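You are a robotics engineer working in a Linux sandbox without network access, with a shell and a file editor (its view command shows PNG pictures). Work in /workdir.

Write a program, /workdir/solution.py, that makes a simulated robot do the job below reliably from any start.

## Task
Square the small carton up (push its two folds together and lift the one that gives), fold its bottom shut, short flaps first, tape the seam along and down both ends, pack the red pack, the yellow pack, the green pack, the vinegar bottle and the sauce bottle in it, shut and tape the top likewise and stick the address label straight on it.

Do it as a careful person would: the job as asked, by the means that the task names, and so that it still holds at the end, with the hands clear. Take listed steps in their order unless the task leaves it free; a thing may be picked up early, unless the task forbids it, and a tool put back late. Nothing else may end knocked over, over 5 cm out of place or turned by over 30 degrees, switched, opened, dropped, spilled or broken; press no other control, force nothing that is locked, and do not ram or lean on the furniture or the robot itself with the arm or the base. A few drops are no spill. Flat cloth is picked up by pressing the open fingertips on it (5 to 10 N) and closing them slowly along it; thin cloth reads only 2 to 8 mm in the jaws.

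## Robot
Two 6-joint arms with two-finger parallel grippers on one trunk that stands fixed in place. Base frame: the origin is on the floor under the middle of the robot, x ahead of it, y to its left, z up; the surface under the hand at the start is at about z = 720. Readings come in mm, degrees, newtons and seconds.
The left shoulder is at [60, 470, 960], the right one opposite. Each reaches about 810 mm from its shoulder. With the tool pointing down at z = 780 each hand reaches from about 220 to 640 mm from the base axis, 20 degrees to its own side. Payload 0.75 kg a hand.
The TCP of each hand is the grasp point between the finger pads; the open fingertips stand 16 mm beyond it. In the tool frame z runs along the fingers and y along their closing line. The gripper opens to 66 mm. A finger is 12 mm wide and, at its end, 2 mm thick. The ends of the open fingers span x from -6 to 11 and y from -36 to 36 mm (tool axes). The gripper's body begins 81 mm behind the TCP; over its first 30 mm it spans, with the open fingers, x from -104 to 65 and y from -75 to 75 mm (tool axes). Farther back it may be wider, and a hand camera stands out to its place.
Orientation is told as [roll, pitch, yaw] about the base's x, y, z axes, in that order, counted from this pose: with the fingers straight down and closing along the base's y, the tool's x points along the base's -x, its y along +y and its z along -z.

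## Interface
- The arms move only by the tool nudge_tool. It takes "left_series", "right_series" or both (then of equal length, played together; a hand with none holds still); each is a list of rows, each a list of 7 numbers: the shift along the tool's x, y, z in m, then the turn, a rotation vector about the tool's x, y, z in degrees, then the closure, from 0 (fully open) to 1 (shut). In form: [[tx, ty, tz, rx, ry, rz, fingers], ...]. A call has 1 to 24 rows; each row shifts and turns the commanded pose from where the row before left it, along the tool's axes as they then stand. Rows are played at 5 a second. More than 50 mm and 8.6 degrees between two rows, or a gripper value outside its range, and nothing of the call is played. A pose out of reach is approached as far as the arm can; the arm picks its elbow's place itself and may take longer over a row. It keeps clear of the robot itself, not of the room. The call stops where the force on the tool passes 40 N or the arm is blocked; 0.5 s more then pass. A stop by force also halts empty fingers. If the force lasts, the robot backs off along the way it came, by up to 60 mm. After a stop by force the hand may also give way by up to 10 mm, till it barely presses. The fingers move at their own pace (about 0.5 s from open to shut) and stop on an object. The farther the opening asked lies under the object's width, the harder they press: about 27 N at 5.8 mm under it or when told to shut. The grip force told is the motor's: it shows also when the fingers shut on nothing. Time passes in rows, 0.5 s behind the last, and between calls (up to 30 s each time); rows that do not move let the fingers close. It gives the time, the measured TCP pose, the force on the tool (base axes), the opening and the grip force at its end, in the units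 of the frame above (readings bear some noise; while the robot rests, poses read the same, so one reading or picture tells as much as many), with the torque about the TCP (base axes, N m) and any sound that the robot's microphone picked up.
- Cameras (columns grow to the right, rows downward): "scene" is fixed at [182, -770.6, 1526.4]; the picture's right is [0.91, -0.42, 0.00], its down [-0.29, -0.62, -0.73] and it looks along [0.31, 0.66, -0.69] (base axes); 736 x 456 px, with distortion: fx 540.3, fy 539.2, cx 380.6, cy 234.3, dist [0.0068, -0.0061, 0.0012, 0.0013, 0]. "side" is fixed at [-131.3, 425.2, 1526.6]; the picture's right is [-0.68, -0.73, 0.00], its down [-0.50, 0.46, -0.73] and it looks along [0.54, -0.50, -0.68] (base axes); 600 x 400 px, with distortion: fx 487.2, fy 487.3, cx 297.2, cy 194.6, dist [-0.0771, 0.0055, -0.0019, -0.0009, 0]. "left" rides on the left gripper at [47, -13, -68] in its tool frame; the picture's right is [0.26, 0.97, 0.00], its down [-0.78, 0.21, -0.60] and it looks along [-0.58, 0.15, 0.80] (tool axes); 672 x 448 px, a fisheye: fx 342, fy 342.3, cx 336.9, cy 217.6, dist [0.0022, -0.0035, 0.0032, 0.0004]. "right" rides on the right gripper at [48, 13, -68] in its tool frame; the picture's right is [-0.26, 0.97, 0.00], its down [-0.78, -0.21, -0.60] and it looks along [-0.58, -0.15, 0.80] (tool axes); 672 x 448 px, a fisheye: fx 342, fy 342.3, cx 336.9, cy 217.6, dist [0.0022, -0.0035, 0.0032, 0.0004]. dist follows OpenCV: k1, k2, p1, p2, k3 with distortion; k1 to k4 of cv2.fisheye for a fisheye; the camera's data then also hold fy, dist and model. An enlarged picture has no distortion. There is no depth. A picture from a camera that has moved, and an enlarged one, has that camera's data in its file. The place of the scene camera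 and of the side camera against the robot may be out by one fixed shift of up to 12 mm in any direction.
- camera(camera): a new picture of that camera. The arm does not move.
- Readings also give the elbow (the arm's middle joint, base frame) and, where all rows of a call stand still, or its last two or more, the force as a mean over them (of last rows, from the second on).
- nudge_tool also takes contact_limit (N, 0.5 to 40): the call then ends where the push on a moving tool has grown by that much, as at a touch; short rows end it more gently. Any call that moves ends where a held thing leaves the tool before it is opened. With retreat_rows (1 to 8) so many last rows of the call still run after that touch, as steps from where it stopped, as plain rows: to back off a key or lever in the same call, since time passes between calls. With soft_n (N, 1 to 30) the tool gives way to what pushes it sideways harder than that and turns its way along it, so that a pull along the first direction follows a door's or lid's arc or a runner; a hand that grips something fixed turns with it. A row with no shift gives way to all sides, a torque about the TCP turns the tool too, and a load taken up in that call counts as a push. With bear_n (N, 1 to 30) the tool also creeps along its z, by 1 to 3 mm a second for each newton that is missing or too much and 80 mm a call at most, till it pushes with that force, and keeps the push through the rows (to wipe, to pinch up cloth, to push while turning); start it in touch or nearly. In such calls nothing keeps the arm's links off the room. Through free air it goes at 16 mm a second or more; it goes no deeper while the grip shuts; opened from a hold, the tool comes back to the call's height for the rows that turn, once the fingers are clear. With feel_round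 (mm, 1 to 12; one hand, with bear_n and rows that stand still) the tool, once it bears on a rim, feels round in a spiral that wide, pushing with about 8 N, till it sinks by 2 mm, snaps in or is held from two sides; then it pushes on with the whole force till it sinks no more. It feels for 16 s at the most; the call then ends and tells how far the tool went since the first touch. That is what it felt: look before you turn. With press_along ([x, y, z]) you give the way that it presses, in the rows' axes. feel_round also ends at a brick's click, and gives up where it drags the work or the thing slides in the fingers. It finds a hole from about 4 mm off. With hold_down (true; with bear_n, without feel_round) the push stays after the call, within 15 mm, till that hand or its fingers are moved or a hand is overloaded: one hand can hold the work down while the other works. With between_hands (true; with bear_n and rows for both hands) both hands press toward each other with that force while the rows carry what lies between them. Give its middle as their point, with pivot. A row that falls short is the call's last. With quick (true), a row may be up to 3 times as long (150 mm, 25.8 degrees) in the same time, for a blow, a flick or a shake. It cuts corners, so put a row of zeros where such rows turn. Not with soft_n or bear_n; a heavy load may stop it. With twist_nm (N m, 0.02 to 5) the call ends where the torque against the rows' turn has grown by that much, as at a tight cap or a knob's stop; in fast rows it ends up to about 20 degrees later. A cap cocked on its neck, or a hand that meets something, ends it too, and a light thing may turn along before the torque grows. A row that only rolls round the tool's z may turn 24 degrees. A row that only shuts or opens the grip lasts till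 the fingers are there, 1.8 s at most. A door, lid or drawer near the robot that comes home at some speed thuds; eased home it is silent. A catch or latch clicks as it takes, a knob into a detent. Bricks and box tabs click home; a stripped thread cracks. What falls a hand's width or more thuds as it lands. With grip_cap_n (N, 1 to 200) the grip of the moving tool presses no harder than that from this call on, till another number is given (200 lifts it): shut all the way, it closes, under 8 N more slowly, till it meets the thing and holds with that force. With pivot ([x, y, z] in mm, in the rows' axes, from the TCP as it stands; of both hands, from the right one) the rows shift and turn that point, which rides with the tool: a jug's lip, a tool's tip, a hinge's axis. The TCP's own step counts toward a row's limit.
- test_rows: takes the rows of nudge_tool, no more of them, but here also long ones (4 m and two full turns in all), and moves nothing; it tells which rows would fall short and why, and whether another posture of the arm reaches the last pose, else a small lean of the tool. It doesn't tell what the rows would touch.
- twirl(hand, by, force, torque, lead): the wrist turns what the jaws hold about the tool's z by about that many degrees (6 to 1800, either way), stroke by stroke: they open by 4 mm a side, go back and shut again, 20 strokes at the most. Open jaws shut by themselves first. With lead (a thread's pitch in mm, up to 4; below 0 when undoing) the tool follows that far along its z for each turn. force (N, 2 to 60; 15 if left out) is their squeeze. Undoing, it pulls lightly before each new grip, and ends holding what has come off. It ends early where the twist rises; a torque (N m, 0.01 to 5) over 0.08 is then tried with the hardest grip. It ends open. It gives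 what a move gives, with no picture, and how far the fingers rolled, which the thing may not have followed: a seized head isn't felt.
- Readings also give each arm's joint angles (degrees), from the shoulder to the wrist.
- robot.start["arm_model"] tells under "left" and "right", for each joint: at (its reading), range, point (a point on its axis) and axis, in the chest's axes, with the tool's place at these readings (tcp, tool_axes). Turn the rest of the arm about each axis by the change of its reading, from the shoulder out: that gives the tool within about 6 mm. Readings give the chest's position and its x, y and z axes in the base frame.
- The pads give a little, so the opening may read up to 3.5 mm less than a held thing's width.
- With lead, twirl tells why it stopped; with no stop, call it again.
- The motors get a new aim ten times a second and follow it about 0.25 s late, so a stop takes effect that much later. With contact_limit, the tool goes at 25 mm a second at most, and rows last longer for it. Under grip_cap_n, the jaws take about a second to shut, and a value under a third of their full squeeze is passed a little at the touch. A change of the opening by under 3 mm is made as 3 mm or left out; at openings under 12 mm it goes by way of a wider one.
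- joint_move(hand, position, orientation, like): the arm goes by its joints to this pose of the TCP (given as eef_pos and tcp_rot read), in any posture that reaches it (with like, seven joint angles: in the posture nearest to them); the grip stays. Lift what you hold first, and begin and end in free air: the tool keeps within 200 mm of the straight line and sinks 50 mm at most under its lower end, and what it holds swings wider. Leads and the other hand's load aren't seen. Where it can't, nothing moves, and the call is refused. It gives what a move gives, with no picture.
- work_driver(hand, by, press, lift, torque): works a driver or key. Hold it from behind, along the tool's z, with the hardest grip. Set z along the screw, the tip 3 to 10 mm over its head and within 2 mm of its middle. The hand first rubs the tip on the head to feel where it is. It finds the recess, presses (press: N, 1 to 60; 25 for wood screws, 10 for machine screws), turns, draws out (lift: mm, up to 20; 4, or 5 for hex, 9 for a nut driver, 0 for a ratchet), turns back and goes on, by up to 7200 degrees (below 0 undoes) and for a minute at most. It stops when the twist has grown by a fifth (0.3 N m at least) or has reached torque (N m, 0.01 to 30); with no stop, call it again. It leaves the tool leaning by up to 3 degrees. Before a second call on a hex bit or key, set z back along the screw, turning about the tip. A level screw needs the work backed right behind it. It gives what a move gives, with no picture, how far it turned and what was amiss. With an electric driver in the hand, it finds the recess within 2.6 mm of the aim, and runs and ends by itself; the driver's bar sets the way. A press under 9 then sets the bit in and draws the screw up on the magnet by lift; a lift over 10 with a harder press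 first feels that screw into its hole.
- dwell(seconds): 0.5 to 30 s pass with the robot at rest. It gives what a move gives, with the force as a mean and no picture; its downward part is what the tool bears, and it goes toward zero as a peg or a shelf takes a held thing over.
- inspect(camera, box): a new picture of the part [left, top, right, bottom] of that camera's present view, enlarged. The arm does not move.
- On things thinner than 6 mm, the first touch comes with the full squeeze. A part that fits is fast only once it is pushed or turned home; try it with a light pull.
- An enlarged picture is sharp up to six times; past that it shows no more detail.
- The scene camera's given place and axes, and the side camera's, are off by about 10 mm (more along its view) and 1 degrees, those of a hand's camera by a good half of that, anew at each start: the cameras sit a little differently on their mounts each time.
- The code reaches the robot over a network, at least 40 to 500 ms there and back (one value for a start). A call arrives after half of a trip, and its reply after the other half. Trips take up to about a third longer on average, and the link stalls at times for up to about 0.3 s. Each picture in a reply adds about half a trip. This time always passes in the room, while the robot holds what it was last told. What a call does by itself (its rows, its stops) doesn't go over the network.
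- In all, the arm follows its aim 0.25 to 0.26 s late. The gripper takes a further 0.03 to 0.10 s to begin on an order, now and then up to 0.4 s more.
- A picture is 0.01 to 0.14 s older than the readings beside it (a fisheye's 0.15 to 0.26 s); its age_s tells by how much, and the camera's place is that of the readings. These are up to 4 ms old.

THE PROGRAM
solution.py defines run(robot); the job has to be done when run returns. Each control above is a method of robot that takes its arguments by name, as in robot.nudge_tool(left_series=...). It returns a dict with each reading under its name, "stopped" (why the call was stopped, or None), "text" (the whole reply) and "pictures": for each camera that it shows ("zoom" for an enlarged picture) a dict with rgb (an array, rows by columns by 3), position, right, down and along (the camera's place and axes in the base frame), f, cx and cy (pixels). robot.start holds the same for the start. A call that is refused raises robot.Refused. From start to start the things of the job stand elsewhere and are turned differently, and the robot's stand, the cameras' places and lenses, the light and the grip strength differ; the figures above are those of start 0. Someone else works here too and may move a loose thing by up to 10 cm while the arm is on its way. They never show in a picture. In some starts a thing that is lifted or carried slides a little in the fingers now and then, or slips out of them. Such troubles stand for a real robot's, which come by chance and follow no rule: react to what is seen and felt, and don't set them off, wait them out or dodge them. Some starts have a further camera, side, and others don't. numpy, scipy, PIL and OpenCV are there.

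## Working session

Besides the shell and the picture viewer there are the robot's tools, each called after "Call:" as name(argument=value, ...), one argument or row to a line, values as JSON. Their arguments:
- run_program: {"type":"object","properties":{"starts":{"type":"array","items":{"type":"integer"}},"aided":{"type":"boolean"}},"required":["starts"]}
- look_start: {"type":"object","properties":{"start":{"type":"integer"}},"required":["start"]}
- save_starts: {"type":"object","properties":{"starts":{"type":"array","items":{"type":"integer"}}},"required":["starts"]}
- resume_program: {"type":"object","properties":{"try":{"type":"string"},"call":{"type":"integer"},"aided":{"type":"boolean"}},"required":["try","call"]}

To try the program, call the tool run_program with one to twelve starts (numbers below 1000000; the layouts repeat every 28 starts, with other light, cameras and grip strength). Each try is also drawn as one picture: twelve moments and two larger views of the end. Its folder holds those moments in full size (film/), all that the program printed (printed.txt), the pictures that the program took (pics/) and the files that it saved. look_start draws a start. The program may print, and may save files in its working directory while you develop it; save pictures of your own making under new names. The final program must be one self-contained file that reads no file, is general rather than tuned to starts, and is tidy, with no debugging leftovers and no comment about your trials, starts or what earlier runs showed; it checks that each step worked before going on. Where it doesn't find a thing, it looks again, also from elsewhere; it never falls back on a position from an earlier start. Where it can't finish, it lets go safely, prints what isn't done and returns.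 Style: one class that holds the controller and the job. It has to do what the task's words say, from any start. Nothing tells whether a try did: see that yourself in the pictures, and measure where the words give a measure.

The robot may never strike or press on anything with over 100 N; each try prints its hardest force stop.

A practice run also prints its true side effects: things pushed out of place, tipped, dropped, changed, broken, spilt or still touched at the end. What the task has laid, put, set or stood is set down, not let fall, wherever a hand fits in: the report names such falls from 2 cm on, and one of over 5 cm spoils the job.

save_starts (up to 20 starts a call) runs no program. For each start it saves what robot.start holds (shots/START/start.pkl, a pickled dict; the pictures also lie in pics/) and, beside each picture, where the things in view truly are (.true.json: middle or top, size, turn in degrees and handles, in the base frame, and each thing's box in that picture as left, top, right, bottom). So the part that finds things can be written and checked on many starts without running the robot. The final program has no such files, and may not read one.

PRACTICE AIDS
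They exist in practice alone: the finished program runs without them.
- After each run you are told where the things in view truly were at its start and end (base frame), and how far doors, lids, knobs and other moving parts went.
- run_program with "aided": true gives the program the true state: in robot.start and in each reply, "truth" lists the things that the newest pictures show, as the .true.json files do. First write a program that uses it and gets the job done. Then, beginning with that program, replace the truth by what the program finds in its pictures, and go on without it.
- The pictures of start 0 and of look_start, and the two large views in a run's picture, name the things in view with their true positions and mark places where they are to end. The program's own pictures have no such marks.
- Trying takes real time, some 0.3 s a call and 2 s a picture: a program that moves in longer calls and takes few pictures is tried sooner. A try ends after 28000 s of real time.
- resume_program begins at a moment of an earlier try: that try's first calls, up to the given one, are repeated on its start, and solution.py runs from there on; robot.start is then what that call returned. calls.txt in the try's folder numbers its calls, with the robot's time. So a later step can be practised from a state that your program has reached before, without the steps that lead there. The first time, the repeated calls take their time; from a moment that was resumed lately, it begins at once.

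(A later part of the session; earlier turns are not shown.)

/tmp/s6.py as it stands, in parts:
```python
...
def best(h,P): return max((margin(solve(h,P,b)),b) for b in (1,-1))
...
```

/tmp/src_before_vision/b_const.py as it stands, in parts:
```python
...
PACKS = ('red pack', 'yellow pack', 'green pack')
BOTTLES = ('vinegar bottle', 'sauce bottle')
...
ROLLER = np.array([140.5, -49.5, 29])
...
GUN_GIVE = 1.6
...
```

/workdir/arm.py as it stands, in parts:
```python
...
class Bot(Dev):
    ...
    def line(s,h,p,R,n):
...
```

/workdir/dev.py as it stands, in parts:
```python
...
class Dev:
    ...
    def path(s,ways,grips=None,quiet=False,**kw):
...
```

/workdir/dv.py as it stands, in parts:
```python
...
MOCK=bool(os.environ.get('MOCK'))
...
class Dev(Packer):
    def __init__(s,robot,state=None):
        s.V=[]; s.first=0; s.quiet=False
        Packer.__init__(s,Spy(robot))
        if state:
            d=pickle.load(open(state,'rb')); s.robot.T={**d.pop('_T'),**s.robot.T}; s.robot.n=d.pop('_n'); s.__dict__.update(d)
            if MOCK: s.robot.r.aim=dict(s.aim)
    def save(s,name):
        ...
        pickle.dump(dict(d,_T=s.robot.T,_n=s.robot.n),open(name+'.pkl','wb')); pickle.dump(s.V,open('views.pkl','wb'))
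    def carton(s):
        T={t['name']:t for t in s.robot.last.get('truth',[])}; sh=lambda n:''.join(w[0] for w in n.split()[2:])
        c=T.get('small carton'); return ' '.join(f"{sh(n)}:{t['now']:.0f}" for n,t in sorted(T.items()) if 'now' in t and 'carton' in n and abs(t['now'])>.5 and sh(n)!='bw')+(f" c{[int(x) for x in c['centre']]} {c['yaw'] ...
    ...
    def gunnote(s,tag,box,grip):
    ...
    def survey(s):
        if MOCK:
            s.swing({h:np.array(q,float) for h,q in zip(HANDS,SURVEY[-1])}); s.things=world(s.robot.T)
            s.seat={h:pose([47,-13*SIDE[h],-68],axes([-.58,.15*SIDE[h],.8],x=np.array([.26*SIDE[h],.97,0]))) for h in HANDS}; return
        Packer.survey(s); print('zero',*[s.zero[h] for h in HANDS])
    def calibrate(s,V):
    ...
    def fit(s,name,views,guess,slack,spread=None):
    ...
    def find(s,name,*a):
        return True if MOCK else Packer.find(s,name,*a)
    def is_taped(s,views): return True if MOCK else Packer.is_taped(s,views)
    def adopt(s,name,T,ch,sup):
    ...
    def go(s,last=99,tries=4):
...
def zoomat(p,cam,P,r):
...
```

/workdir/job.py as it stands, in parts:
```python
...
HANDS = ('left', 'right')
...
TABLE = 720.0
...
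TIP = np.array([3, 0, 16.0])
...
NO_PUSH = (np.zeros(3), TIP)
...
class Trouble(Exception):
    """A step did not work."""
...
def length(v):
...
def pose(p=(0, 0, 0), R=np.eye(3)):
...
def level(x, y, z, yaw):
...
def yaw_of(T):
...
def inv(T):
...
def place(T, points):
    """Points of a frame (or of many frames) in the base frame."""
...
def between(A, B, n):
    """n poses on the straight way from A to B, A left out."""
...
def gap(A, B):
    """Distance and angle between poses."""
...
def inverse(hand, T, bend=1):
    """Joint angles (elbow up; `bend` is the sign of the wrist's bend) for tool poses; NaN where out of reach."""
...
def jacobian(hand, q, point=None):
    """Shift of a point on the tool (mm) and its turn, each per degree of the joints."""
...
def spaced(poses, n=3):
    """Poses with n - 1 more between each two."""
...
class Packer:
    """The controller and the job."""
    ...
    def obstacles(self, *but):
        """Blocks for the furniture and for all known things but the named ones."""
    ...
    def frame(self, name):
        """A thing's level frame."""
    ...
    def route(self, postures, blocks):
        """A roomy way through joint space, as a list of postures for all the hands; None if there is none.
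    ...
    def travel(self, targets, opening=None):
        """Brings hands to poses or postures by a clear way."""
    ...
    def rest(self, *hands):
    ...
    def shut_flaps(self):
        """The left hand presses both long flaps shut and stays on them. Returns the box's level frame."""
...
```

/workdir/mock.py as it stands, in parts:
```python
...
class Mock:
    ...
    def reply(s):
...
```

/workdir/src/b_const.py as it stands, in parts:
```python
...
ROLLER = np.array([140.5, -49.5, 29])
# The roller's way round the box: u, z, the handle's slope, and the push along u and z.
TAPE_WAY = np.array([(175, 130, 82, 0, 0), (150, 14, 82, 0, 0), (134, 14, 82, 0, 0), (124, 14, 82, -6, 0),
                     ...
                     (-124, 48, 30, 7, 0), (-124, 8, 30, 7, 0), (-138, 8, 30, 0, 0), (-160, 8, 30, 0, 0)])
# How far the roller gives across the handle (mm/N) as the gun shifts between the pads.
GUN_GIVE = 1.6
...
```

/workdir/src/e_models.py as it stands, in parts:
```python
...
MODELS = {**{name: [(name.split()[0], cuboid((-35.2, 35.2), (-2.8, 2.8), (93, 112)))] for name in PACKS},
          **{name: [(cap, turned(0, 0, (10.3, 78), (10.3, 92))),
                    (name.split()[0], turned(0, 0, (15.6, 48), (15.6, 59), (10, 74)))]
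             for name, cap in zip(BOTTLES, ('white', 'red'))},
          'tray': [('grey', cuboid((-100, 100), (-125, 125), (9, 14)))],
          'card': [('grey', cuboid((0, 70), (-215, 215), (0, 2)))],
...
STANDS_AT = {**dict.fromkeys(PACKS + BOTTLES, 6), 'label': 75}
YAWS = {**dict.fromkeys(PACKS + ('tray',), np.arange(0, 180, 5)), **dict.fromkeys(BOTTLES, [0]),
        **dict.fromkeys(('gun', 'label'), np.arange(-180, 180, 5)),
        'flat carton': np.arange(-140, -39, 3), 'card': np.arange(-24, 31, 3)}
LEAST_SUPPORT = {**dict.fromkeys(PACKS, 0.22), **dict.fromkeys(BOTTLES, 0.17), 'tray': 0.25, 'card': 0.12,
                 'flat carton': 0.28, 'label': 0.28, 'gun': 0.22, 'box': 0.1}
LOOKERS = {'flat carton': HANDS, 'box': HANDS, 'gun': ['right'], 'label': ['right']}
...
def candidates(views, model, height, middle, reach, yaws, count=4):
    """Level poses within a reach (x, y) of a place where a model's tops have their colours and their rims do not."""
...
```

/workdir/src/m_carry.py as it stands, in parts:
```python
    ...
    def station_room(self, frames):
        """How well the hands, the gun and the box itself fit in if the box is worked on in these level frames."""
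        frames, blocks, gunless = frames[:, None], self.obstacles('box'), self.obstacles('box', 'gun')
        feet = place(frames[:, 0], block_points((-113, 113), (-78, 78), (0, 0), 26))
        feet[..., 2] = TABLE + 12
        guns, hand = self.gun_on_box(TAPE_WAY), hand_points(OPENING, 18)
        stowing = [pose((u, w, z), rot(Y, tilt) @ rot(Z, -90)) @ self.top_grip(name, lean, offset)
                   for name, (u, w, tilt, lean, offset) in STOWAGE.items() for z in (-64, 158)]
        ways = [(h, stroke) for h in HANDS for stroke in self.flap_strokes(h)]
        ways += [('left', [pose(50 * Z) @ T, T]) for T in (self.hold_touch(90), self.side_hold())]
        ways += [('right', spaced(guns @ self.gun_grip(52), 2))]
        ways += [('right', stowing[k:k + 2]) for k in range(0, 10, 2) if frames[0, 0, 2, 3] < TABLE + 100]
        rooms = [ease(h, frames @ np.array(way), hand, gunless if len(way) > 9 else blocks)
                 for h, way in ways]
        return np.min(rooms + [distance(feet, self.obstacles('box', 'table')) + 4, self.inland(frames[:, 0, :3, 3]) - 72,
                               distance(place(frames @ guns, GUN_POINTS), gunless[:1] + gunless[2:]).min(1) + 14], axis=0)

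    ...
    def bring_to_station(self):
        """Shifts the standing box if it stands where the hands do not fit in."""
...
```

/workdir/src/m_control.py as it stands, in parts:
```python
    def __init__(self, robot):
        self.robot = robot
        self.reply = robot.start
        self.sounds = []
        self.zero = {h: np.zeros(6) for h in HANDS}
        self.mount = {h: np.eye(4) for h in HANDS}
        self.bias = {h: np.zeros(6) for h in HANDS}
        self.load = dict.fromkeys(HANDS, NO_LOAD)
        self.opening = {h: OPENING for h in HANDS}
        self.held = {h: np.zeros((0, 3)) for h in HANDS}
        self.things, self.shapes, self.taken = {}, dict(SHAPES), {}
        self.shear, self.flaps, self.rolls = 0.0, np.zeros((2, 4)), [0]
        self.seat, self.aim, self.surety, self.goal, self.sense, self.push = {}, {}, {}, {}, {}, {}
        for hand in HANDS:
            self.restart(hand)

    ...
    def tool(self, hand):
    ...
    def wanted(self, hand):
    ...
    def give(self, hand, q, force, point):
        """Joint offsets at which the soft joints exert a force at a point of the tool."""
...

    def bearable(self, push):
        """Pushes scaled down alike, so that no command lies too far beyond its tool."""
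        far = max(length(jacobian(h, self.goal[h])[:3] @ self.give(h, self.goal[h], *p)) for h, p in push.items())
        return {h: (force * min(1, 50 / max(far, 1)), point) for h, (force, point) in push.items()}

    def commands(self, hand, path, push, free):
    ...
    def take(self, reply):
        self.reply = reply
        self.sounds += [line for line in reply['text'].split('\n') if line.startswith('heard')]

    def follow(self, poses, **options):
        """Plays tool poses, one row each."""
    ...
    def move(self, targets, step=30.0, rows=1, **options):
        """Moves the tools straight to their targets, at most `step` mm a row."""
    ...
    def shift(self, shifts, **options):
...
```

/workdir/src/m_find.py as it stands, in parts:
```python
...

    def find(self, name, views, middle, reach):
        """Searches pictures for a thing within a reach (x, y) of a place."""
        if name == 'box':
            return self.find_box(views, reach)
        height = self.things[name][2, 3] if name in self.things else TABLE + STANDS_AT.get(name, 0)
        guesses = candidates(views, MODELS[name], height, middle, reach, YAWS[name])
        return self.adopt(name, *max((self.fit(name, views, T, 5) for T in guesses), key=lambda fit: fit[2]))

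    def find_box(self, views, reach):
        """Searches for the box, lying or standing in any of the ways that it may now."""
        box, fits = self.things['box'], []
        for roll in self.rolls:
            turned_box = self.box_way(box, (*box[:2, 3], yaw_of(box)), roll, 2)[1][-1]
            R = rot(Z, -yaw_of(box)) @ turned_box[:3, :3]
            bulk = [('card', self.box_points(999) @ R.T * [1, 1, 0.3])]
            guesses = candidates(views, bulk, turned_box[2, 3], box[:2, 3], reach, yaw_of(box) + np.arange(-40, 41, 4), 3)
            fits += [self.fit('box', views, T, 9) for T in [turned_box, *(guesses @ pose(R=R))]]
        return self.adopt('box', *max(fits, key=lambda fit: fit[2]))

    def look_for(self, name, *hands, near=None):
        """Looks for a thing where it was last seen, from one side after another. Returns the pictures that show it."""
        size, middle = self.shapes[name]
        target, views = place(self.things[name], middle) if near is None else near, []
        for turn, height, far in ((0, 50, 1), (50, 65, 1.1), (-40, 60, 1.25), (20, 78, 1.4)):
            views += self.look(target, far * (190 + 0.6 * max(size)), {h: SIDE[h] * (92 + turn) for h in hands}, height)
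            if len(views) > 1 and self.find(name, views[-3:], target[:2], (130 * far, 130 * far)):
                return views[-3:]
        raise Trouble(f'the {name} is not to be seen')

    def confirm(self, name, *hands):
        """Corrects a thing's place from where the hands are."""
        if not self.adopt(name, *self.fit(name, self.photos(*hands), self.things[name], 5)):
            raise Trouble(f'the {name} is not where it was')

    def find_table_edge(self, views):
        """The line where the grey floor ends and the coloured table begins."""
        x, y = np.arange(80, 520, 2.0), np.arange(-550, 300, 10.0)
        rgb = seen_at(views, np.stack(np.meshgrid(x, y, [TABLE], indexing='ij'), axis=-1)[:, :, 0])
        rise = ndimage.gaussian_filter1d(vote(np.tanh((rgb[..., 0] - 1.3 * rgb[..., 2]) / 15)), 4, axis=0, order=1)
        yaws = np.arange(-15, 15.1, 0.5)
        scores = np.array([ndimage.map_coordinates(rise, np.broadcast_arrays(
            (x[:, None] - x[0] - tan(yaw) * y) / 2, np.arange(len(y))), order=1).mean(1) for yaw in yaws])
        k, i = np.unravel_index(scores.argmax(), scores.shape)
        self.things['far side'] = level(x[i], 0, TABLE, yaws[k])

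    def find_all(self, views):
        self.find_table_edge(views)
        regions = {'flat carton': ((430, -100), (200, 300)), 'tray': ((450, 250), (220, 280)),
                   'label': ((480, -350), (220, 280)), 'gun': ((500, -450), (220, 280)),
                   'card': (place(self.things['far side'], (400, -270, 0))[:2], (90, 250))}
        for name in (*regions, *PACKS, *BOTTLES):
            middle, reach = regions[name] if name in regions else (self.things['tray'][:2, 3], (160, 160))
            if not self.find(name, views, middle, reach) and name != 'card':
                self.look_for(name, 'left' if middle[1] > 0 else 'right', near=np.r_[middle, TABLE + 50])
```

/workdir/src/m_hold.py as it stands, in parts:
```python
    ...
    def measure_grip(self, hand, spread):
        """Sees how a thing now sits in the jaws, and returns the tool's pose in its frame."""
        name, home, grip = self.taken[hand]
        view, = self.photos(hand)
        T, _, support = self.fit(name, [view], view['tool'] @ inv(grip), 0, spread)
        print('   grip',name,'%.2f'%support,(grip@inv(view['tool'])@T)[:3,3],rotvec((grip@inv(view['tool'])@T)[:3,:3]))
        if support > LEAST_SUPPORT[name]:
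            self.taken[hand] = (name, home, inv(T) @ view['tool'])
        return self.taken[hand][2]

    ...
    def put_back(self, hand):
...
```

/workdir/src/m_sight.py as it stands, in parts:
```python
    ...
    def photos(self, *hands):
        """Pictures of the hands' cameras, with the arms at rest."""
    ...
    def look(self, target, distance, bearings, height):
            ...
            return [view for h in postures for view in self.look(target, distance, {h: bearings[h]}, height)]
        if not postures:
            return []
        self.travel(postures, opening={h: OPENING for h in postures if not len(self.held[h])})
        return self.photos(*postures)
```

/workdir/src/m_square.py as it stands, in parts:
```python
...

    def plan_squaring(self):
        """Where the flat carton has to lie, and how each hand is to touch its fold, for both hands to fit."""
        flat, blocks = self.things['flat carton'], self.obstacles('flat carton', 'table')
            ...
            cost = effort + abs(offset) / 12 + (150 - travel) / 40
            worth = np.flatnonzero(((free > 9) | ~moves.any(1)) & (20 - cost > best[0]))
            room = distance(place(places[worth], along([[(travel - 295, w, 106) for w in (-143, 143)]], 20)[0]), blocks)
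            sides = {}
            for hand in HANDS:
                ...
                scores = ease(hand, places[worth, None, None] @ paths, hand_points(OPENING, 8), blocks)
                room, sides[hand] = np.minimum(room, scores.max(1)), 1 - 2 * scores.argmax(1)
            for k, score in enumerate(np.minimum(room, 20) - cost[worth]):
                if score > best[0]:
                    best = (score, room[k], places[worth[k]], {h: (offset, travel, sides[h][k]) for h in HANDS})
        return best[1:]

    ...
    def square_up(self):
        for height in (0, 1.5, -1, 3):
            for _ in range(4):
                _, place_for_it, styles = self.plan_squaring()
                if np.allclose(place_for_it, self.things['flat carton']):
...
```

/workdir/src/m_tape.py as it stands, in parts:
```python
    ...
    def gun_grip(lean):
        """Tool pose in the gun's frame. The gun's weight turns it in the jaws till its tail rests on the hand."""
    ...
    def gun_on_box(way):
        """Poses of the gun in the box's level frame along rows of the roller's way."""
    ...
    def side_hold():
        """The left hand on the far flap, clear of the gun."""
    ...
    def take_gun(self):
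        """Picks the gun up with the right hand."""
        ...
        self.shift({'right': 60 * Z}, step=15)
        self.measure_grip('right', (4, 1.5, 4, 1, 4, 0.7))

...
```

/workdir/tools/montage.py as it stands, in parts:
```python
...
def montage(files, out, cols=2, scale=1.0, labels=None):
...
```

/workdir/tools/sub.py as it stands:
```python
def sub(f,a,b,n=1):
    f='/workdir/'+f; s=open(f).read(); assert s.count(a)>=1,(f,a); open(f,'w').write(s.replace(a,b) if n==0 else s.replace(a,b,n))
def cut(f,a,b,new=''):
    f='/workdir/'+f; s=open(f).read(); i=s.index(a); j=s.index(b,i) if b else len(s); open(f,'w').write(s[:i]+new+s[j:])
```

```bash
cd /workdir; python3 - <<'E'
import sys; sys.path.insert(0,'tools')
from sub import *
# --- squaring: strength
sub('src/m_control.py','''    def bearable(self, push):
        """Pushes scaled down alike, so that no command lies too far beyond its tool."""
        far = max(length(jacobian(h, self.goal[h])[:3] @ self.give(h, self.goal[h], *p)) for h, p in push.items())
        return {h: (force * min(1, 50 / max(far, 1)), point) for h, (force, point) in push.items()}
''','''    def strength(self, hand, q, force, point):
        """How many times a force the arm can exert before its command lies too far beyond the tool."""
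        beyond = np.einsum('...ij,...j->...i', jacobian(hand, q)[..., :3, :], self.give(hand, q, force, point))
        return 50 / np.maximum(length(beyond), 1e-3)

    def bearable(self, push):
        """Pushes scaled down alike to what the arms can exert."""
        share = min(1, *(self.strength(h, self.goal[h], *p) for h, p in push.items()))
        return {h: (share * force, point) for h, (force, point) in push.items()}
''')
sub('src/m_square.py','''    def plan_squaring(self):
        """Where the flat carton has to lie, and how each hand is to touch its fold, for both hands to fit."""''','''    def plan_squaring(self, force):
        """Where the flat carton has to lie, and how to touch its folds, for both hands to fit and push with a force."""''')
sub('src/m_square.py','''                room, sides[hand] = np.minimum(room, scores.max(1)), 1 - 2 * scores.argmax(1)
''','''                room, sides[hand] = np.minimum(room, scores.max(1)), 1 - 2 * scores.argmax(1)
                q = np.nan_to_num(inverse(hand, places[worth] @ paths[0][1]))
                room = np.minimum(room, 20 + 4 * (self.strength(hand, q, places[worth, :3, 0], TIP) - force))
''')
sub('src/m_square.py','''            worth = np.flatnonzero(((free > 9) | ~moves.any(1)) & (20 - cost > best[0]))
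''','''            worth = np.flatnonzero(((free > 9) & (20 - cost > best[0])) | ~moves.any(1))
''')
sub('src/m_square.py','for height in (0, 1.5, -1, 3):','for height, force in ((0, 20), (1.5, 23), (-1, 25), (3, 25)):')
sub('src/m_square.py','''_, place_for_it, styles = self.plan_squaring()''','''_, place_for_it, styles = self.plan_squaring(force); print('plan',round(_),place_for_it[:2,3],round(yaw_of(place_for_it)),styles)''')
# --- sounds
sub('src/m_control.py',"self.sounds = []","self.heard = ''")
sub('src/m_control.py',"self.sounds += [line for line in reply['text'].split('\\n') if line.startswith('heard')]","self.heard += ''.join(line for line in reply['text'].split('\\n') if line.startswith('heard'))")
sub('dv.py',"s.V=[]; s.first=0;","s.V=[]; s.sounds=[]; s.heard=''; s.first=0;")
sub('dv.py',"    def carton(s):","""    def take(s,r):
        Packer.take(s,r); s.sounds+=[line for line in r['text'].split('\\n') if line.startswith('heard')]
    def carton(s):""")
# --- tape
cut('src/b_const.py',"# The roller's way","# How far the roller","""# The roller's way round the box, part by part: u, z, the handle's slope, and the push along u and z.
TAPE_WAY = {'come': [(175, 130, 82, 0, 0), (150, 8, 82, 0, 0), (134, 8, 82, 0, 0), (124, 8, 82, -6, 0)],
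            'stick': [(124, 10, 82, -8, 0), (124, 13, 82, -10, 0), (124, 16, 82, -12, 0), (124, 20, 82, -14, 0)],
            'up': [(124, 56, 82, -8, 0), (124, 72, 82, -3, 0), (122, 88, 82, 0, 0), (104, 89, 82, 0, 0)],
            'along': [(103, 83, 82, 0, -6), (100, 83, 82, 0, -9), (70, 83, 81, 0, -9), (40, 83, 78, 0, -9)],
            'on': [(38, 83, 78, 0, -9), (5, 83, 67, 0, -9), (-30, 83, 56, 0, -8), (-62, 83, 47, 0, -8),
                   (-98, 83, 37, 0, -8), (-116, 83, 32, 0, -1), (-131, 70, 30, 0, 0)],
            'down': [(-128, 58, 30, 1, 0), (-124, 55, 30, 7, 0), (-124, 52, 30, 8, 0), (-124, 2, 30, 8, 0)],
            'cut': [(-124, 1, 40, 7, 0), (-124, 1, 45, 7, 0), (-125, 1, 50, 7, 0), (-127, 3, 55, 7, 0)],
            'off': [(-142, 8, 48, 0, 0), (-150, 70, 50, 0, 0)],
            'back': [(-140, 130, 52, 0, 0), (0, 140, 68, 0, 0), (120, 140, 82, 0, 0)]}
""")
sub('src/m_carry.py',"self.gun_on_box(TAPE_WAY), hand","self.gun_on_box(sum(TAPE_WAY.values(), [])), hand")
sub('src/m_carry.py',"spaced(guns @ self.gun_grip(52), 2)","guns @ self.gun_grip(52)")
cut('src/m_tape.py',"        self.measure_grip('right', (4, 1.5","    def is_taped",'''
    def roll_tape(self, box, way, until=None):
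        """Runs the roller along a part of its way, or till a sound comes, and returns what was heard.

        The left hand takes half of the thrust. Where the roller sinks in farther than planned, the way
        is shifted, so that the push stays the same.
        """
        grip, self.heard = self.taken['right'][2], ''
        roller = pose(place(inv(grip), ROLLER))
        for stop in way:
            force, gun = box[:3, :3] @ [stop[3], 0, stop[4]], box @ self.gun_on_box([stop])[0]
            inward = force / max(length(force), 5)
            self.sunk *= force.any()
            target = pose(self.sunk * inward + GUN_GIVE * (force @ gun[:3, 1]) * gun[:3, 1]) @ gun @ grip @ roller
            start = self.wanted('right') @ roller
            rows = max(3, int(gap(start, target)[0] / (7 if force.any() else 16)))
            self.follow({'right': between(start, target, rows) @ inv(roller), 'left': [self.wanted('left')] * rows},
                        push={'right': (force, roller[:3, 3]), 'left': (-20 * Z - force * [0.5, 0.5, 0], TIP)})
            if length(force) > 5:
                self.sunk = np.clip(self.sunk + 0.7 * (self.tool('right') @ roller - target)[:3, 3] @ inward, -12, 12)
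            self.gunnote((np.array(stop), round(self.sunk)), box, grip)
            if until and until in self.heard:
                break
        return self.heard

    def tape_seam(self):
        """Holds the long flaps shut and tapes up one end, along the seam and down the other end.

        The tape rips off its roll as long as it sticks, and snaps when the gun is tipped onto its blade.
        """
        self.bring_to_station()
        self.take_gun()
        box = self.shut_flaps()
        self.travel({'right': box @ self.gun_on_box(TAPE_WAY['come'])[0] @ self.taken['right'][2]})
        self.measure_grip('right', (4, 1, 3, 0.5, 1, 0.5))
        first_end = self.roll_tape(box, TAPE_WAY['come'][1:])
        first_end += self.roll_tape(box, TAPE_WAY['stick'], until='rip') + self.roll_tape(box, TAPE_WAY['up'])
        seam = self.roll_tape(box, TAPE_WAY['along'])
        self.shift({'left': 8 * Z}, rows=4, push={'left': NO_PUSH})
        self.shift({'left': 30 * Z}, opening={'left': 16})
        self.travel({'left': pose(35 * Z) @ box @ self.side_hold()})
        self.move({'left': box @ self.side_hold()}, rows=5)
        self.move({'left': box @ self.side_hold()}, rows=3, push={'left': (-20 * Z, TIP)})
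        seam += self.roll_tape(box, TAPE_WAY['on'])
        second_end = self.roll_tape(box, TAPE_WAY['down'])
        self.roll_tape(box, TAPE_WAY['cut'], until='snap')
        self.roll_tape(box, TAPE_WAY['off'])
        self.shift({'left': 8 * Z}, rows=4, push={'left': NO_PUSH})
        self.shift({'left': 50 * Z})
        self.rest('left')
        for T in self.gun_on_box(TAPE_WAY['back']):
            self.move({'right': box @ T @ self.taken['right'][2]}, free=True)
        self.put_back('right')
        unbroken = all('rip' in heard and 'snap' not in heard for heard in (first_end, seam, second_end))
        if not (self.is_taped(self.look_for('box', *HANDS)) and unbroken):
            raise Trouble('the tape does not lie along the seam and down both ends')

''')
sub('src/m_control.py',"self.shear, self.flaps, self.rolls = 0.0, np.zeros((2, 4)), [0]","self.shear, self.flaps, self.rolls, self.sunk = 0.0, np.zeros((2, 4)), [0], 0.0")
sub('src/m_hold.py',"if support > LEAST_SUPPORT[name]:","if support > 0.07:")
sub('dv.py',"s.heard='';","s.heard=''; s.sunk=0.;")
sub('dv.py',"    def is_taped(s,views): return True if MOCK else Packer.is_taped(s,views)","""    def roll_tape(s,box,way,until=None):
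        r=Packer.roll_tape(s,box,way,until); return 'rip' if MOCK else r
    def is_taped(s,views):
        if MOCK: return True
        for cam,u in(('scene',112),('side',-112)):
            if cam=='scene' or s.__dict__.get('side'): zoomat(s,cam,place(s.frame('box'),(u*.6,0,40)),130)
        return Packer.is_taped(s,views)""")
sub('dv.py',"        Packer.survey(s); print(","        s.side='side' in s.robot.start['pictures']; Packer.survey(s); print(")
# --- finding
cut('src/m_find.py',"    def find(self","    def find_box",'''    def find(self, name, views, middle, reach):
        """Searches pictures for a thing within a reach (x, y) of a place, and where it was last seen."""
        if name == 'box':
            return self.find_box(views, reach)
        last = self.things.get(name, level(*middle, TABLE + STANDS_AT.get(name, 0), 0))
        guesses = candidates(views, MODELS[name], last[2, 3], middle, reach, YAWS[name])
        if name in self.things:
            period = ALIKE_AT.get(name, 360)
            guesses = [last] + [T @ level(0, 0, 0, period * round((yaw_of(last) - yaw_of(T)) / period)) for T in guesses]
        return self.adopt(name, *likeliest([self.fit(name, views, T, 5) for T in guesses], name in self.things))

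''')
sub('src/m_find.py',"return self.adopt('box', *max(fits, key=lambda fit: fit[2]))","return self.adopt('box', *likeliest(fits, len(self.rolls) == 1))")
cut('src/m_find.py',"    def confirm(","    def find_table_edge",'''    def confirm(self, name, *hands):
        """Corrects a thing's place from where the hands are. In doubt it is looked at from farther off."""
        last, postures, openings = self.things[name], {h: self.goal[h] for h in hands}, dict(self.opening)
        if self.find(name, self.photos(*hands), last[:2, 3], (110, 110)) and near(last, self.things[name]):
            return
        self.things[name] = last
        self.look_for(name, *hands)
        if not near(last, self.things[name]):
            raise Trouble(f'the {name} has been moved')
        self.travel(postures, openings)

''')
sub('src/e_models.py',"LEAST_SUPPORT = {**dict.fromkeys(PACKS, 0.22), **dict.fromkeys(BOTTLES, 0.17), 'tray': 0.25, 'card': 0.12,\n                 'flat carton': 0.28, 'label': 0.28, 'gun': 0.22, 'box': 0.1}",
"ALIKE_AT = {**dict.fromkeys(PACKS + ('tray',), 180), **dict.fromkeys(BOTTLES, 1)}\nLEAST_SUPPORT = {**dict.fromkeys(PACKS, 0.18), **dict.fromkeys(BOTTLES, 0.11), 'tray': 0.25, 'card': 0.12,\n                 'flat carton': 0.26, 'label': 0.25, 'gun': 0.14, 'box': 0.1}")
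open('src/e_models.py','a').write('''

def likeliest(fits, favour_first):
    """The best supported of some fits, with an edge for the one that was expected."""
    return fits[np.argmax([fit[2] * (1.15 if favour_first and k == 0 else 1) for k, fit in enumerate(fits)])]


def near(A, B):
    distance, angle = gap(A, B)
    return distance < 14 and angle < 7
''')
sub('src/m_find.py',"def look_for(self, name, *hands, near=None):","def look_for(self, name, *hands, about=None):")
sub('src/m_find.py',"if near is None else near, []","if about is None else about, []")
sub('src/m_find.py',"near=np.r_[middle","about=np.r_[middle")
sub('src/m_sight.py',"""        if not postures:
            return []
""","""        postures = {h: q for h, q in postures.items() if self.route({h: q}, self.obstacles())}
        if not postures:
            return []
""")
E
tools/sol <<'E'
@guard
def run(robot):
    d=Dev(robot,'/workdir/runs/093_start0/s4.pkl'); d.side=True; d.go(last=5,tries=1)
E
cat tools/mockall.sh; sed -n 1,200p mock.py | cut -c1-200 | tail -22
```

```text
#!/bin/bash
cd /workdir; mkdir -p /tmp/ml; export OMP_NUM_THREADS=1 OPENBLAS_NUM_THREADS=1
echo $@ | tr ' ' '\n' | xargs -P2 -I{} sh -c 'python3 mock.py {} > /tmp/ml/{}.txt 2>&1'
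    def reply(s):
        r=dict(stopped=None,text='',t=s.t,truth=s.truth); s.calls+=1
        for h in HANDS:
            q=inverse(h,s.aim[h]); q=q+sag(h,q); T=forward(h,q)
            r.update({h+'_eef_pos':T[:3,3].round(1).tolist(),h+'_tcp_rot':Rotation.from_matrix(T[:3,:3]*[-1,1,-1]).as_euler('xyz',degrees=True).round(1).tolist(),h+'_force':[0,0,0],h+'_moment':[0,0,0]
        return r
    def nudge_tool(s,**k):
        n=set()
        for h in HANDS:
            for row in k.get(h+'_series',[]):
                assert length(np.array(row[:3]))<=.05 and length(np.array(row[3:6]))<=8.6 and 0<=row[6]<=1,row
                s.aim[h]=s.aim[h]@pose(np.array(row[:3])*1000,rot(row[3:6])); s.w[h]=66*(1-row[6]); n.add(len(k[h+'_series']))
        assert len(n)==1 and 1<=max(n)<=24,n
        s.t+=.5+.2*max(n); return s.reply()
    def dwell(s,seconds): s.t+=seconds; return s.reply()
    def camera(s,camera): s.pics+=1; return dict(stopped=None,text='',pictures={camera:copy.deepcopy(s.start['pictures'][camera])},truth=s.truth)
    def inspect(s,camera,box): s.pics+=1; return dict(stopped=None,text='',pictures={'zoom':copy.deepcopy(s.start['pictures'][camera])},truth=s.truth)
if __name__=='__main__':
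    os.environ['MOCK']='1'
    import runpy; os.makedirs('/tmp/mock',exist_ok=True); os.chdir('/tmp/mock'); os.environ['MOCK']='1'
    for a in sys.argv[1:] or ['0']:
        os.makedirs('/tmp/mock/'+a,exist_ok=True); os.chdir('/tmp/mock/'+a); m=Mock(int(a)); runpy.run_path('/workdir/solution.py')['run'](m); sys.stdout=sys.__stdout__; print('start',a,'calls',m.call
```

Call:
resume_program(
  try="093_start0",
  call=223,
  aided=true,
)

```text
start 0: the program ran to its end; ended at 619 s after 95 calls; force stops 0; side effects: none; picture: runs/096_start0/film.png
truly, at the start (base frame, mm): small carton middle [460.0, -76.0, 722.0], turned -87.0 degrees; red pack middle [355.0, 174.0, 782.0], turned -14.0 degrees; small carton inside top [398.0, -80.0, 798.0], turned -87.0 degrees; yellow pack middle [370.0, 247.0, 782.0], turned -11.0 degrees; green pack middle [384.0, 321.0, 782.0], turned -8.0 degrees; vinegar bottle middle [454.0, 185.0, 772.0], turned -11.0 degrees; sauce bottle middle [472.0, 274.0, 772.0], turned -11.0 degrees; address label middle [460.0, -409.0, 795.0], turned -84.0 degrees; small carton left bottom flap middle [356.0, -47.0, 728.0], turned to 0.0 degrees (shut 90.0, open 0.0); small carton front bottom flap middle [354.0, -82.0, 722.0], turned to 0.0 degrees (shut 90.0, open 0.0); small carton back bottom flap middle [363.0, -232.0, 731.0], turned to 0.0 degrees (shut 90.0, open 0.0); small carton left wall middle [458.0, -41.0, 728.0], turned to 2.0 degrees (shut 90.0, open 0.0); small carton right bottom flap middle [369.0, -267.0, 724.0], turned to -0.0 degrees (shut 90.0, open 0.0); sampler tray middle [409.0, 240.0, 727.0], turned -11.0 degrees; small carton back wall middle [469.0, -226.0, 731.0], turned to 178.0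 degrees (shut 90.0, open 0.0); small carton left top flap middle [560.0, -35.0, 728.0], turned to 0.0 degrees (shut 90.0, open 0.0)
truly, at the end (base frame, mm): small carton middle [357.0, -199.0, 864.0], turned -45.0 degrees; red pack middle [355.0, 174.0, 782.0], turned -14.0 degrees; small carton inside top [411.0, -144.0, 926.0], turned -45.0 degrees; yellow pack middle [370.0, 247.0, 782.0], turned -11.0 degrees; green pack middle [384.0, 321.0, 782.0], turned -8.0 degrees; vinegar bottle middle [454.0, 185.0, 772.0], turned -11.0 degrees; sauce bottle middle [472.0, 274.0, 772.0], turned -11.0 degrees; address label middle [460.0, -409.0, 795.0], turned -84.0 degrees; small carton front bottom flap middle [378.0, -177.0, 956.0], turned to 51.7 degrees (shut 90.0, open 0.0); small carton right bottom flap middle [463.0, -196.0, 930.0], turned to 87.1 degrees (shut 90.0, open 0.0); small carton left bottom flap middle [358.0, -92.0, 930.0], turned to 87.1 degrees (shut 90.0, open 0.0); small carton back bottom flap middle [444.0, -111.0, 956.0], turned to 51.8 degrees (shut 90.0, open 0.0); small carton right wall middle [490.0, -222.0, 864.0], turned to 89.9 degrees (shut 90.0, open 0.0); small carton left wall middle [331.0, -65.0, 864.0], turned to 89.9 degrees (shut 90.0, open 0.0); small carton back wall middle [465.0, -89.0, 864.0], turned to 90.1 degrees (shut 90.0, open 0.0); small carton front top flap middle [357.0, -198.0, 758.0], turned to 1.2 degrees (shut 90.0, open 0.0)
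truly, parts that move: small carton left bottom flap turns from 90 (shut) to 0 (open) degrees: 0 at the start, 0 to 90 on the way, 87.1 at the end; small carton front bottom flap turns from 90 (shut) to 0 (open) degrees: 0 at the start, 0 to 90.3 on the way, 51.7 at the end; small carton back bottom flap turns from 90 (shut) to 0 (open) degrees: 0 at the start, 0 to 90.3 on the way, 51.8 at the end; small carton left wall turns from 90 (shut) to 0 (open) degrees: 2 at the start, 2 to 92.4 on the way, 89.9 at the end; small carton right bottom flap turns from 90 (shut) to 0 (open) degrees: -0 at the start, -0 to 90 on the way, 87.1 at the end; small carton back wall turns from 90 (shut) to 0 (open) degrees: 178 at the start, 87.6 to 178 on the way, 90.1 at the end; small carton left top flap turns from 90 (shut) to 0 (open) degrees: 0 at the start, 0 to 0 on the way, 0 at the end; small carton right wall turns from 90 (shut) to 0 (open) degrees: 90.1 at the start, 89.9 to 92.4 on the way, 89.9 at the end
```

```bash
cd /workdir; cut -c1-170 runs/096_start0/log.txt | sed 's/| .*c\[/c[/';  python3 tools/montage.py view/m.png 2 1 runs/096_start0/pics/*zoom*.png
```

```text
== 4 taping the bottom call 223 t 438 cpu 0
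station room 21 0
   saw gun [227] 0.24 at [ 551 -573  720] 12 moved [2.  0.4 0. ] 0.4 err [-1.  -1.8 -0.4] 0.3
      229 ('gripped', 'gun', 21.6) r e[ 0.1 -0.9  0.3] F[-2  1 -2] c[316, -157, 864] -43 90
   saw box [237] 0.37 at [ 369 -102  865] -43 moved [-3.7  2.3  1.6] -0.2 err [1.6 0.2 0.7] -0.3 sh -2 [-3  1 -1 -1 87 87 46 49] | bbf:51 fbf:48 lbf:87 lw:90 rbf:87
   grip gun 0.05 [-0.8  0.1  0.1] [-0. -0.  0.]
      252 [150   8  82   0   0] 0 roller [151.1  -1.2   7.9] F [ 1  3 -3] w 21.6 c[316, -158, 864] -43 90
      253 [134   8  82   0   0] 0 roller [134.3   0.1   7.4] F [ 1  6 -4] w 21.6 c[316, -158, 864] -43 90
      254 [124   8  82  -6   0] 4 roller [108.3   2.2   6.4] F [ 6  5 -3] w 22.8 c[316, -158, 864] -43 90
      255 [124  10  82  -8   0] 4 roller [107.8  -0.1   6.8] F [ 9  7 -4] w 22.8 c[316, -158, 864] -43 90
      256 [124  13  82 -10   0] 3 roller [105.4  -0.    9.3] F [11  3 -7] w 23.2 c[316, -158, 864] -43 90
      257 [124  16  82 -12   0] 2 roller [103.3   1.   13. ] F [12  2 -9] w 24.0 c[315, -158, 864] -43 90
      258 [124  20  82 -14   0] 4 roller [97.4  2.2 15.9] F [14  3 -7] w 25.6 c[315, -158, 864] -43 90
      259 [124  56  82  -8   0] 7 roller [102.7   1.7  54.3] F [ 8  0 -7] w 24.0 c[315, -158, 864] -43 90
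      260 [124  72  82  -3   0] 7 roller [107.3   3.3  75.7] F [ 1 -3 -4] w 22.8 c[316, -158, 864] -43 90
      261 [122  88  82   0   0] 0 roller [121.3   0.3  90.5] F [-2 -4 -6] w 21.6 c[316, -158, 864] -43 90
      262 [104  89  82   0   0] 0 roller [105.5  -1.5  86.6] F [ 1  6 -1] w 21.6 c[316, -158, 864] -43 90
      263 [103  83  82   0  -6] -1 roller [104.9  -0.7  84.2] F [1 5 3] w 21.6 c[316, -158, 864] -43 90
      264 [100  83  82   0  -9] -1 roller [104.1  -1.7  84.2] F [2 2 2] w 21.6 c[316, -158, 864] -43 90
      265 [70 83 81  0 -9] -2 roller [74.  -1.6 84.3] F [1 4 5] w 21.6 c[316, -158, 864] -43 90
      266 [40 83 78  0 -9] -2 roller [40.  -1.7 84.2] F [ 0 -2  2] w 21.6 c[316, -158, 864] -43 90
      273 [38 83 78  0 -9] -2 roller [39.1 -1.9 84.1] F [ 1 -4  2] w 21.6 c[318, -155, 864] -43 90
      274 [ 5 83 67  0 -9] -3 roller [ 2.4  0.1 83.7] F [ 2 -3  2] w 21.6 c[318, -155, 864] -43 90
      275 [-30  83  56   0  -8] -2 roller [-26.8   0.1  80.4] F [ 4 -4 -1] w 22.0 c[318, -155, 864] -43 90
      276 [-62  83  47   0  -8] 1 roller [-39.2  -1.   74.7] F [10 -6 -3] w 22.8 c[318, -155, 864] -43 90
      277 [-98  83  37   0  -8] 4 roller [-117.4   -2.7   70.1] F [ 3 -6  0] w 22.8 c[318, -155, 864] -43 90
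      278 [-116   83   32    0   -1] 4 roller [-119.9    0.1   81.6] F [ 7 -5 -6] w 21.6 c[318, -156, 864] -43 90
      279 [-131   70   30    0    0] 0 roller [-131.9    0.5   72.6] F [ 7 -6 -6] w 21.6 c[318, -156, 864] -43 90
      280 [-128   58   30    1    0] 0 roller [-130.3    0.2   55.6] F [-9  7 -4] w 21.6 c[318, -156, 864] -43 90
      281 [-124   55   30    7    0] 1 roller [-119.5   -0.9   58.4] F [-16   7  -4] w 23.2 c[318, -156, 864] -43 90
      282 [-124   52   30    8    0] 1 roller [-119.3   -0.6   58.1] F [-17   7  -3] w 23.2 c[318, -156, 864] -43 90
      283 [-124    2   30    8    0] 2 roller [-118.8   -1.    14. ] F [-8 -1 -1] w 23.2 c[319, -157, 864] -43 90
      284 [-124    1   40    7    0] 3 roller [-115.9   -3.     6.9] F [-14   5  -5] w 23.2 c[319, -157, 864] -43 90
      285 [-124    1   45    7    0] 2 roller [-116.8   -3.2   13.7] F [-15   6  -2] w 22.8 c[319, -157, 864] -43 90
      286 [-125    1   50    7    0] 0 roller [-119.9   -3.2   15. ] F [-13   4   0] w 22.8 c[320, -157, 864] -43 90
      287 [-127    3   55    7    0] -1 roller [-121.2   -2.9   16.5] F [-13   4   1] w 22.8 c[323, -160, 864] -43 90
      288 [-142    8   48    0    0] 0 roller [-144.6   -0.6   10.9] F [ 4 -4 -5] w 22.4 c[323, -160, 864] -43 90
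      289 [-150   70   50    0    0] 0 roller [-151.2    1.2   74.1] F [ 5 -5 -7] w 22.4 c[323, -160, 864] -43 90
      306 down r e[ 3.1 -1.5 -6.8] F[ -6   3 -11] c[357, -199, 864] -45 90
   saw box [313, 314] 0.17 at [ 415 -145  862] -45 moved [ 45.6 -42.9  -2.5] -1.3 err [ 4.9  0.5 -1.8] 0.4 sh -2 [-4  1 -2  0 90 90 90 90] | bbf:52 fbf:52 ftf:1 lbf:87 lw
taped [np.float64(0.0), np.float64(0.0)]
   at call 318 in tape_seam
GIVEN UP taping the bottom the tape does not lie along the seam and down both ends
FAILED taping the bottom
```

```bash
cd /workdir; ls runs/096_start0/film runs/096_start0/pics | tr '\n' ' '; grep -c . runs/095_start0/log.txt; head -14 runs/095_start0/log.txt | cut -c1-170; python3 - <<'E'
import sys,glob; sys.path.insert(0,'tools')
from montage import montage
from PIL import Image
import numpy as np
F=sorted(glob.glob('runs/096_start0/film/*.png'))[2:8]
montage([np.array(Image.open(f).convert('RGB'))[30:330,100:460] for f in F],'view/m.png',3,1.2,[f[-10:] for f in F])
E
```

```text
runs/096_start0/film: 00_438s.png 01_462s.png 02_462s.png 03_489s.png 04_516s.png 05_545s.png 06_545s.png 07_575s.png 08_605s.png 09_617s.png 10_617s.png 11_619s.png  runs/096_start0/pics: 259_right.json 259_right.png 263_right.json 263_right.png 274_left.json 274_left.png 289_right.json 289_right.png 355_left.json 355_left.png 356_right.json 356_right.png 357_scene.json 357_scene.png 358_zoom.json 358_zoom.png 359_side.json 359_side.png 360_zoom.json 360_zoom.png 44
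   saw gun [227] 0.23 at [ 551 -572  719] 12 moved [ 2.4  1.6 -0.2] 0.4 err [-0.6 -0.6 -0.6] 0.3
      232 ('gripped', 'gun', 21.6) r e[-2.2  1.5  1.7] F[ 1 -1  0] | bbf:51 fbf:48 lbf:87 lw:90 rbf:87 c[316, -157, 864] -43 90
   grip gun 0.26 [0.1 0.9 3.6] [-0.2  0.7  0.3]
   saw box [242] 0.36 at [ 370 -103  865] -43 moved [-2.6  1.9  1.5] -0.2 err [ 2.6 -0.1  0.6] -0.4 sh -2 [-3  1 -1 -1 87 87 45 49] | bbf:51 fbf:48 lbf:87 lw:90 rbf:87
   grip gun 0.14 [ 0.5  0.  -1.5] [-0.   0.4 -0. ]
      256 [150  14  82   0   0] [0. 0. 0.] roller [150.8  -1.   11.8] F [ 2  6 -4] w 21.6 | bf:90 rw:90 c[315, -158, 864] -43 90
      257 [134  14  82   0   0] [0. 0. 0.] roller [135.1  -0.5  13.6] F [ 2  6 -3] w 21.6 | bf:90 rw:90 c[315, -158, 864] -43 90
      258 [124  14  82  -6   0] [-4. -0.  0.] roller [108.5   0.   12.9] F [ 5  6 -4] w 22.8 | bf:90 rw:90 c[315, -158, 864] -43 90 heard: rip
      259 [124  14  82  -6   0] [-6.  0.  0.] roller [107.2   0.2  12.6] F [ 7  5 -4] w 22.8 | bf:90 rw:90 c[315, -158, 864] -43 90
      260 [124  56  82  -6   0] [-7.  0.  0.] roller [107.   -0.1  53.7] F [ 7  1 -6] w 23.2 | bf:90 rw:90 c[315, -158, 864] -43 90 heard: rip
      261 [121  74  82  -4  -1] [-7.  0.  0.] roller [107.   -1.   72.6] F [ 3 -2 -6] w 23.2 | bf:90 rw:90 c[315, -158, 864] -43 90 heard: rip
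      262 [99 83 82  0 -4] [-7.  0.  0.] roller [103.5  -1.8  82.3] F [ 3  2 -4] w 22.4 | bf:90 rw:90 c[315, -158, 864] -43 90
      263 [97 83 82  0 -8] [-7.  0.  0.] roller [103.7  -3.5  83.4] F [3 4 0] w 22.4 | bf:90 rw:90 c[315, -158, 864] -43 90 heard: rip
      264 [94 83 82  0 -8] [-7.  0.  0.] roller [103.4  -3.7  83.1] F [3 5 0] w 22.4 | bf:90 rw:90 c[315, -158, 864] -43 90
```

View /workdir/view/m.png

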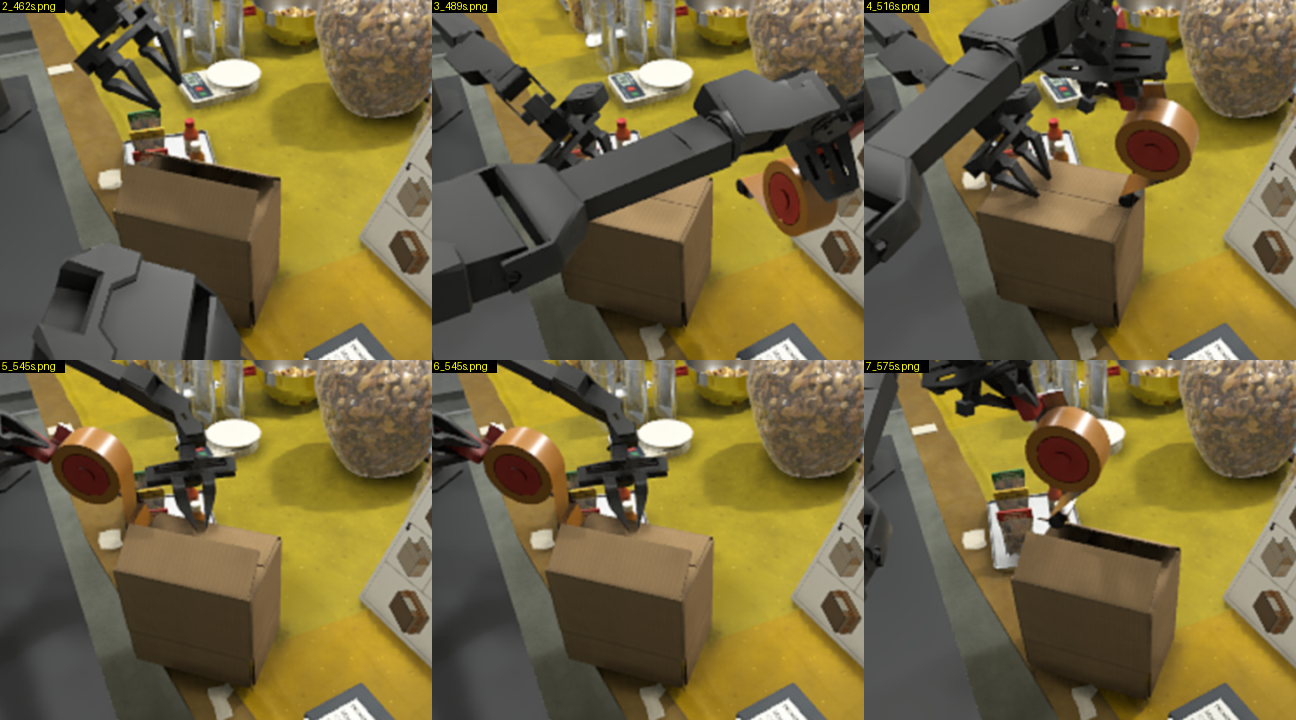

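```bash
cd /workdir; ls runs/095_start0/pics | grep right.png; python3 tools/montage.py view/m.png 2 1 $(ls runs/095_start0/pics/*right.png | tail -1) runs/096_start0/pics/289_right.png runs/095_start0/pics/274_left.png runs/096_start0/pics/274_left.png 2>&1 | tail -1;  ls runs/095_start0/pics | grep left.png
```

```text
259_right.png
263_right.png
272_right.png
293_right.png
FileNotFoundError: [Errno 2] No such file or directory: 'runs/095_start0/pics/274_left.png'
279_left.png
```

```bash
cd /workdir; python3 tools/montage.py view/m.png 2 1 runs/095_start0/pics/293_right.png runs/096_start0/pics/289_right.png
```

```text
(no output)
```

View /workdir/view/m.png

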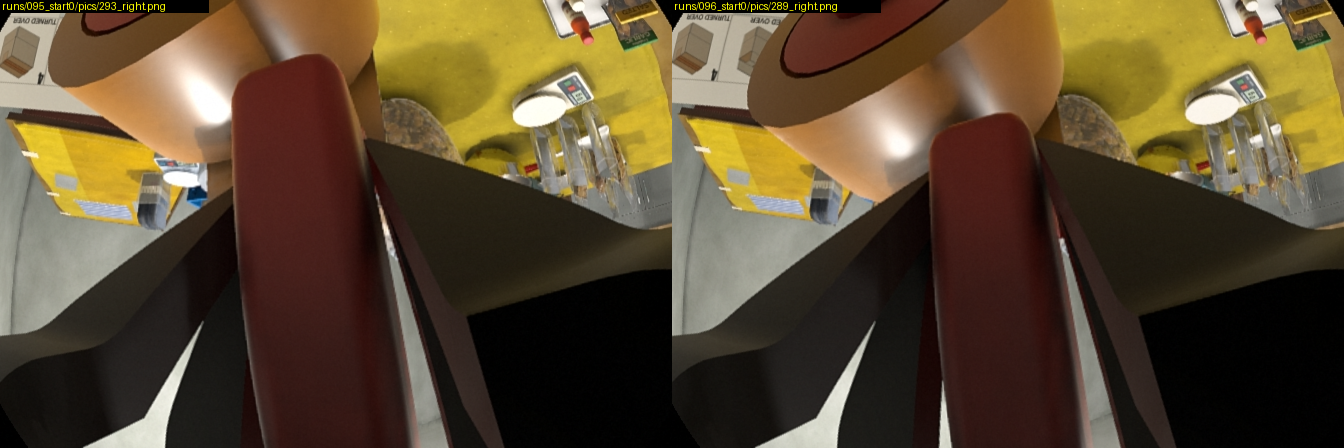

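```bash
cd /workdir; tools/sol <<'E'
@guard
def run(robot):
    s=Dev(robot,'/workdir/runs/093_start0/s4.pkl'); s.first=4
    s.take_gun(); box=s.shut_flaps()
    s.travel({'right': box @ s.gun_on_box([(175,130,82)])[0] @ s.taken['right'][2]})
    for r in [(175,130,82),(150,98,82),(140,90,82)]:
        s.move({'right': box @ s.gun_on_box([r])[0] @ s.taken['right'][2]},free=True); s.photos(*HANDS); print(s.robot.n,s.robot.T['red tape gun'])
    s.box=box; s.save('e')
E
```

```text
(no output)
```

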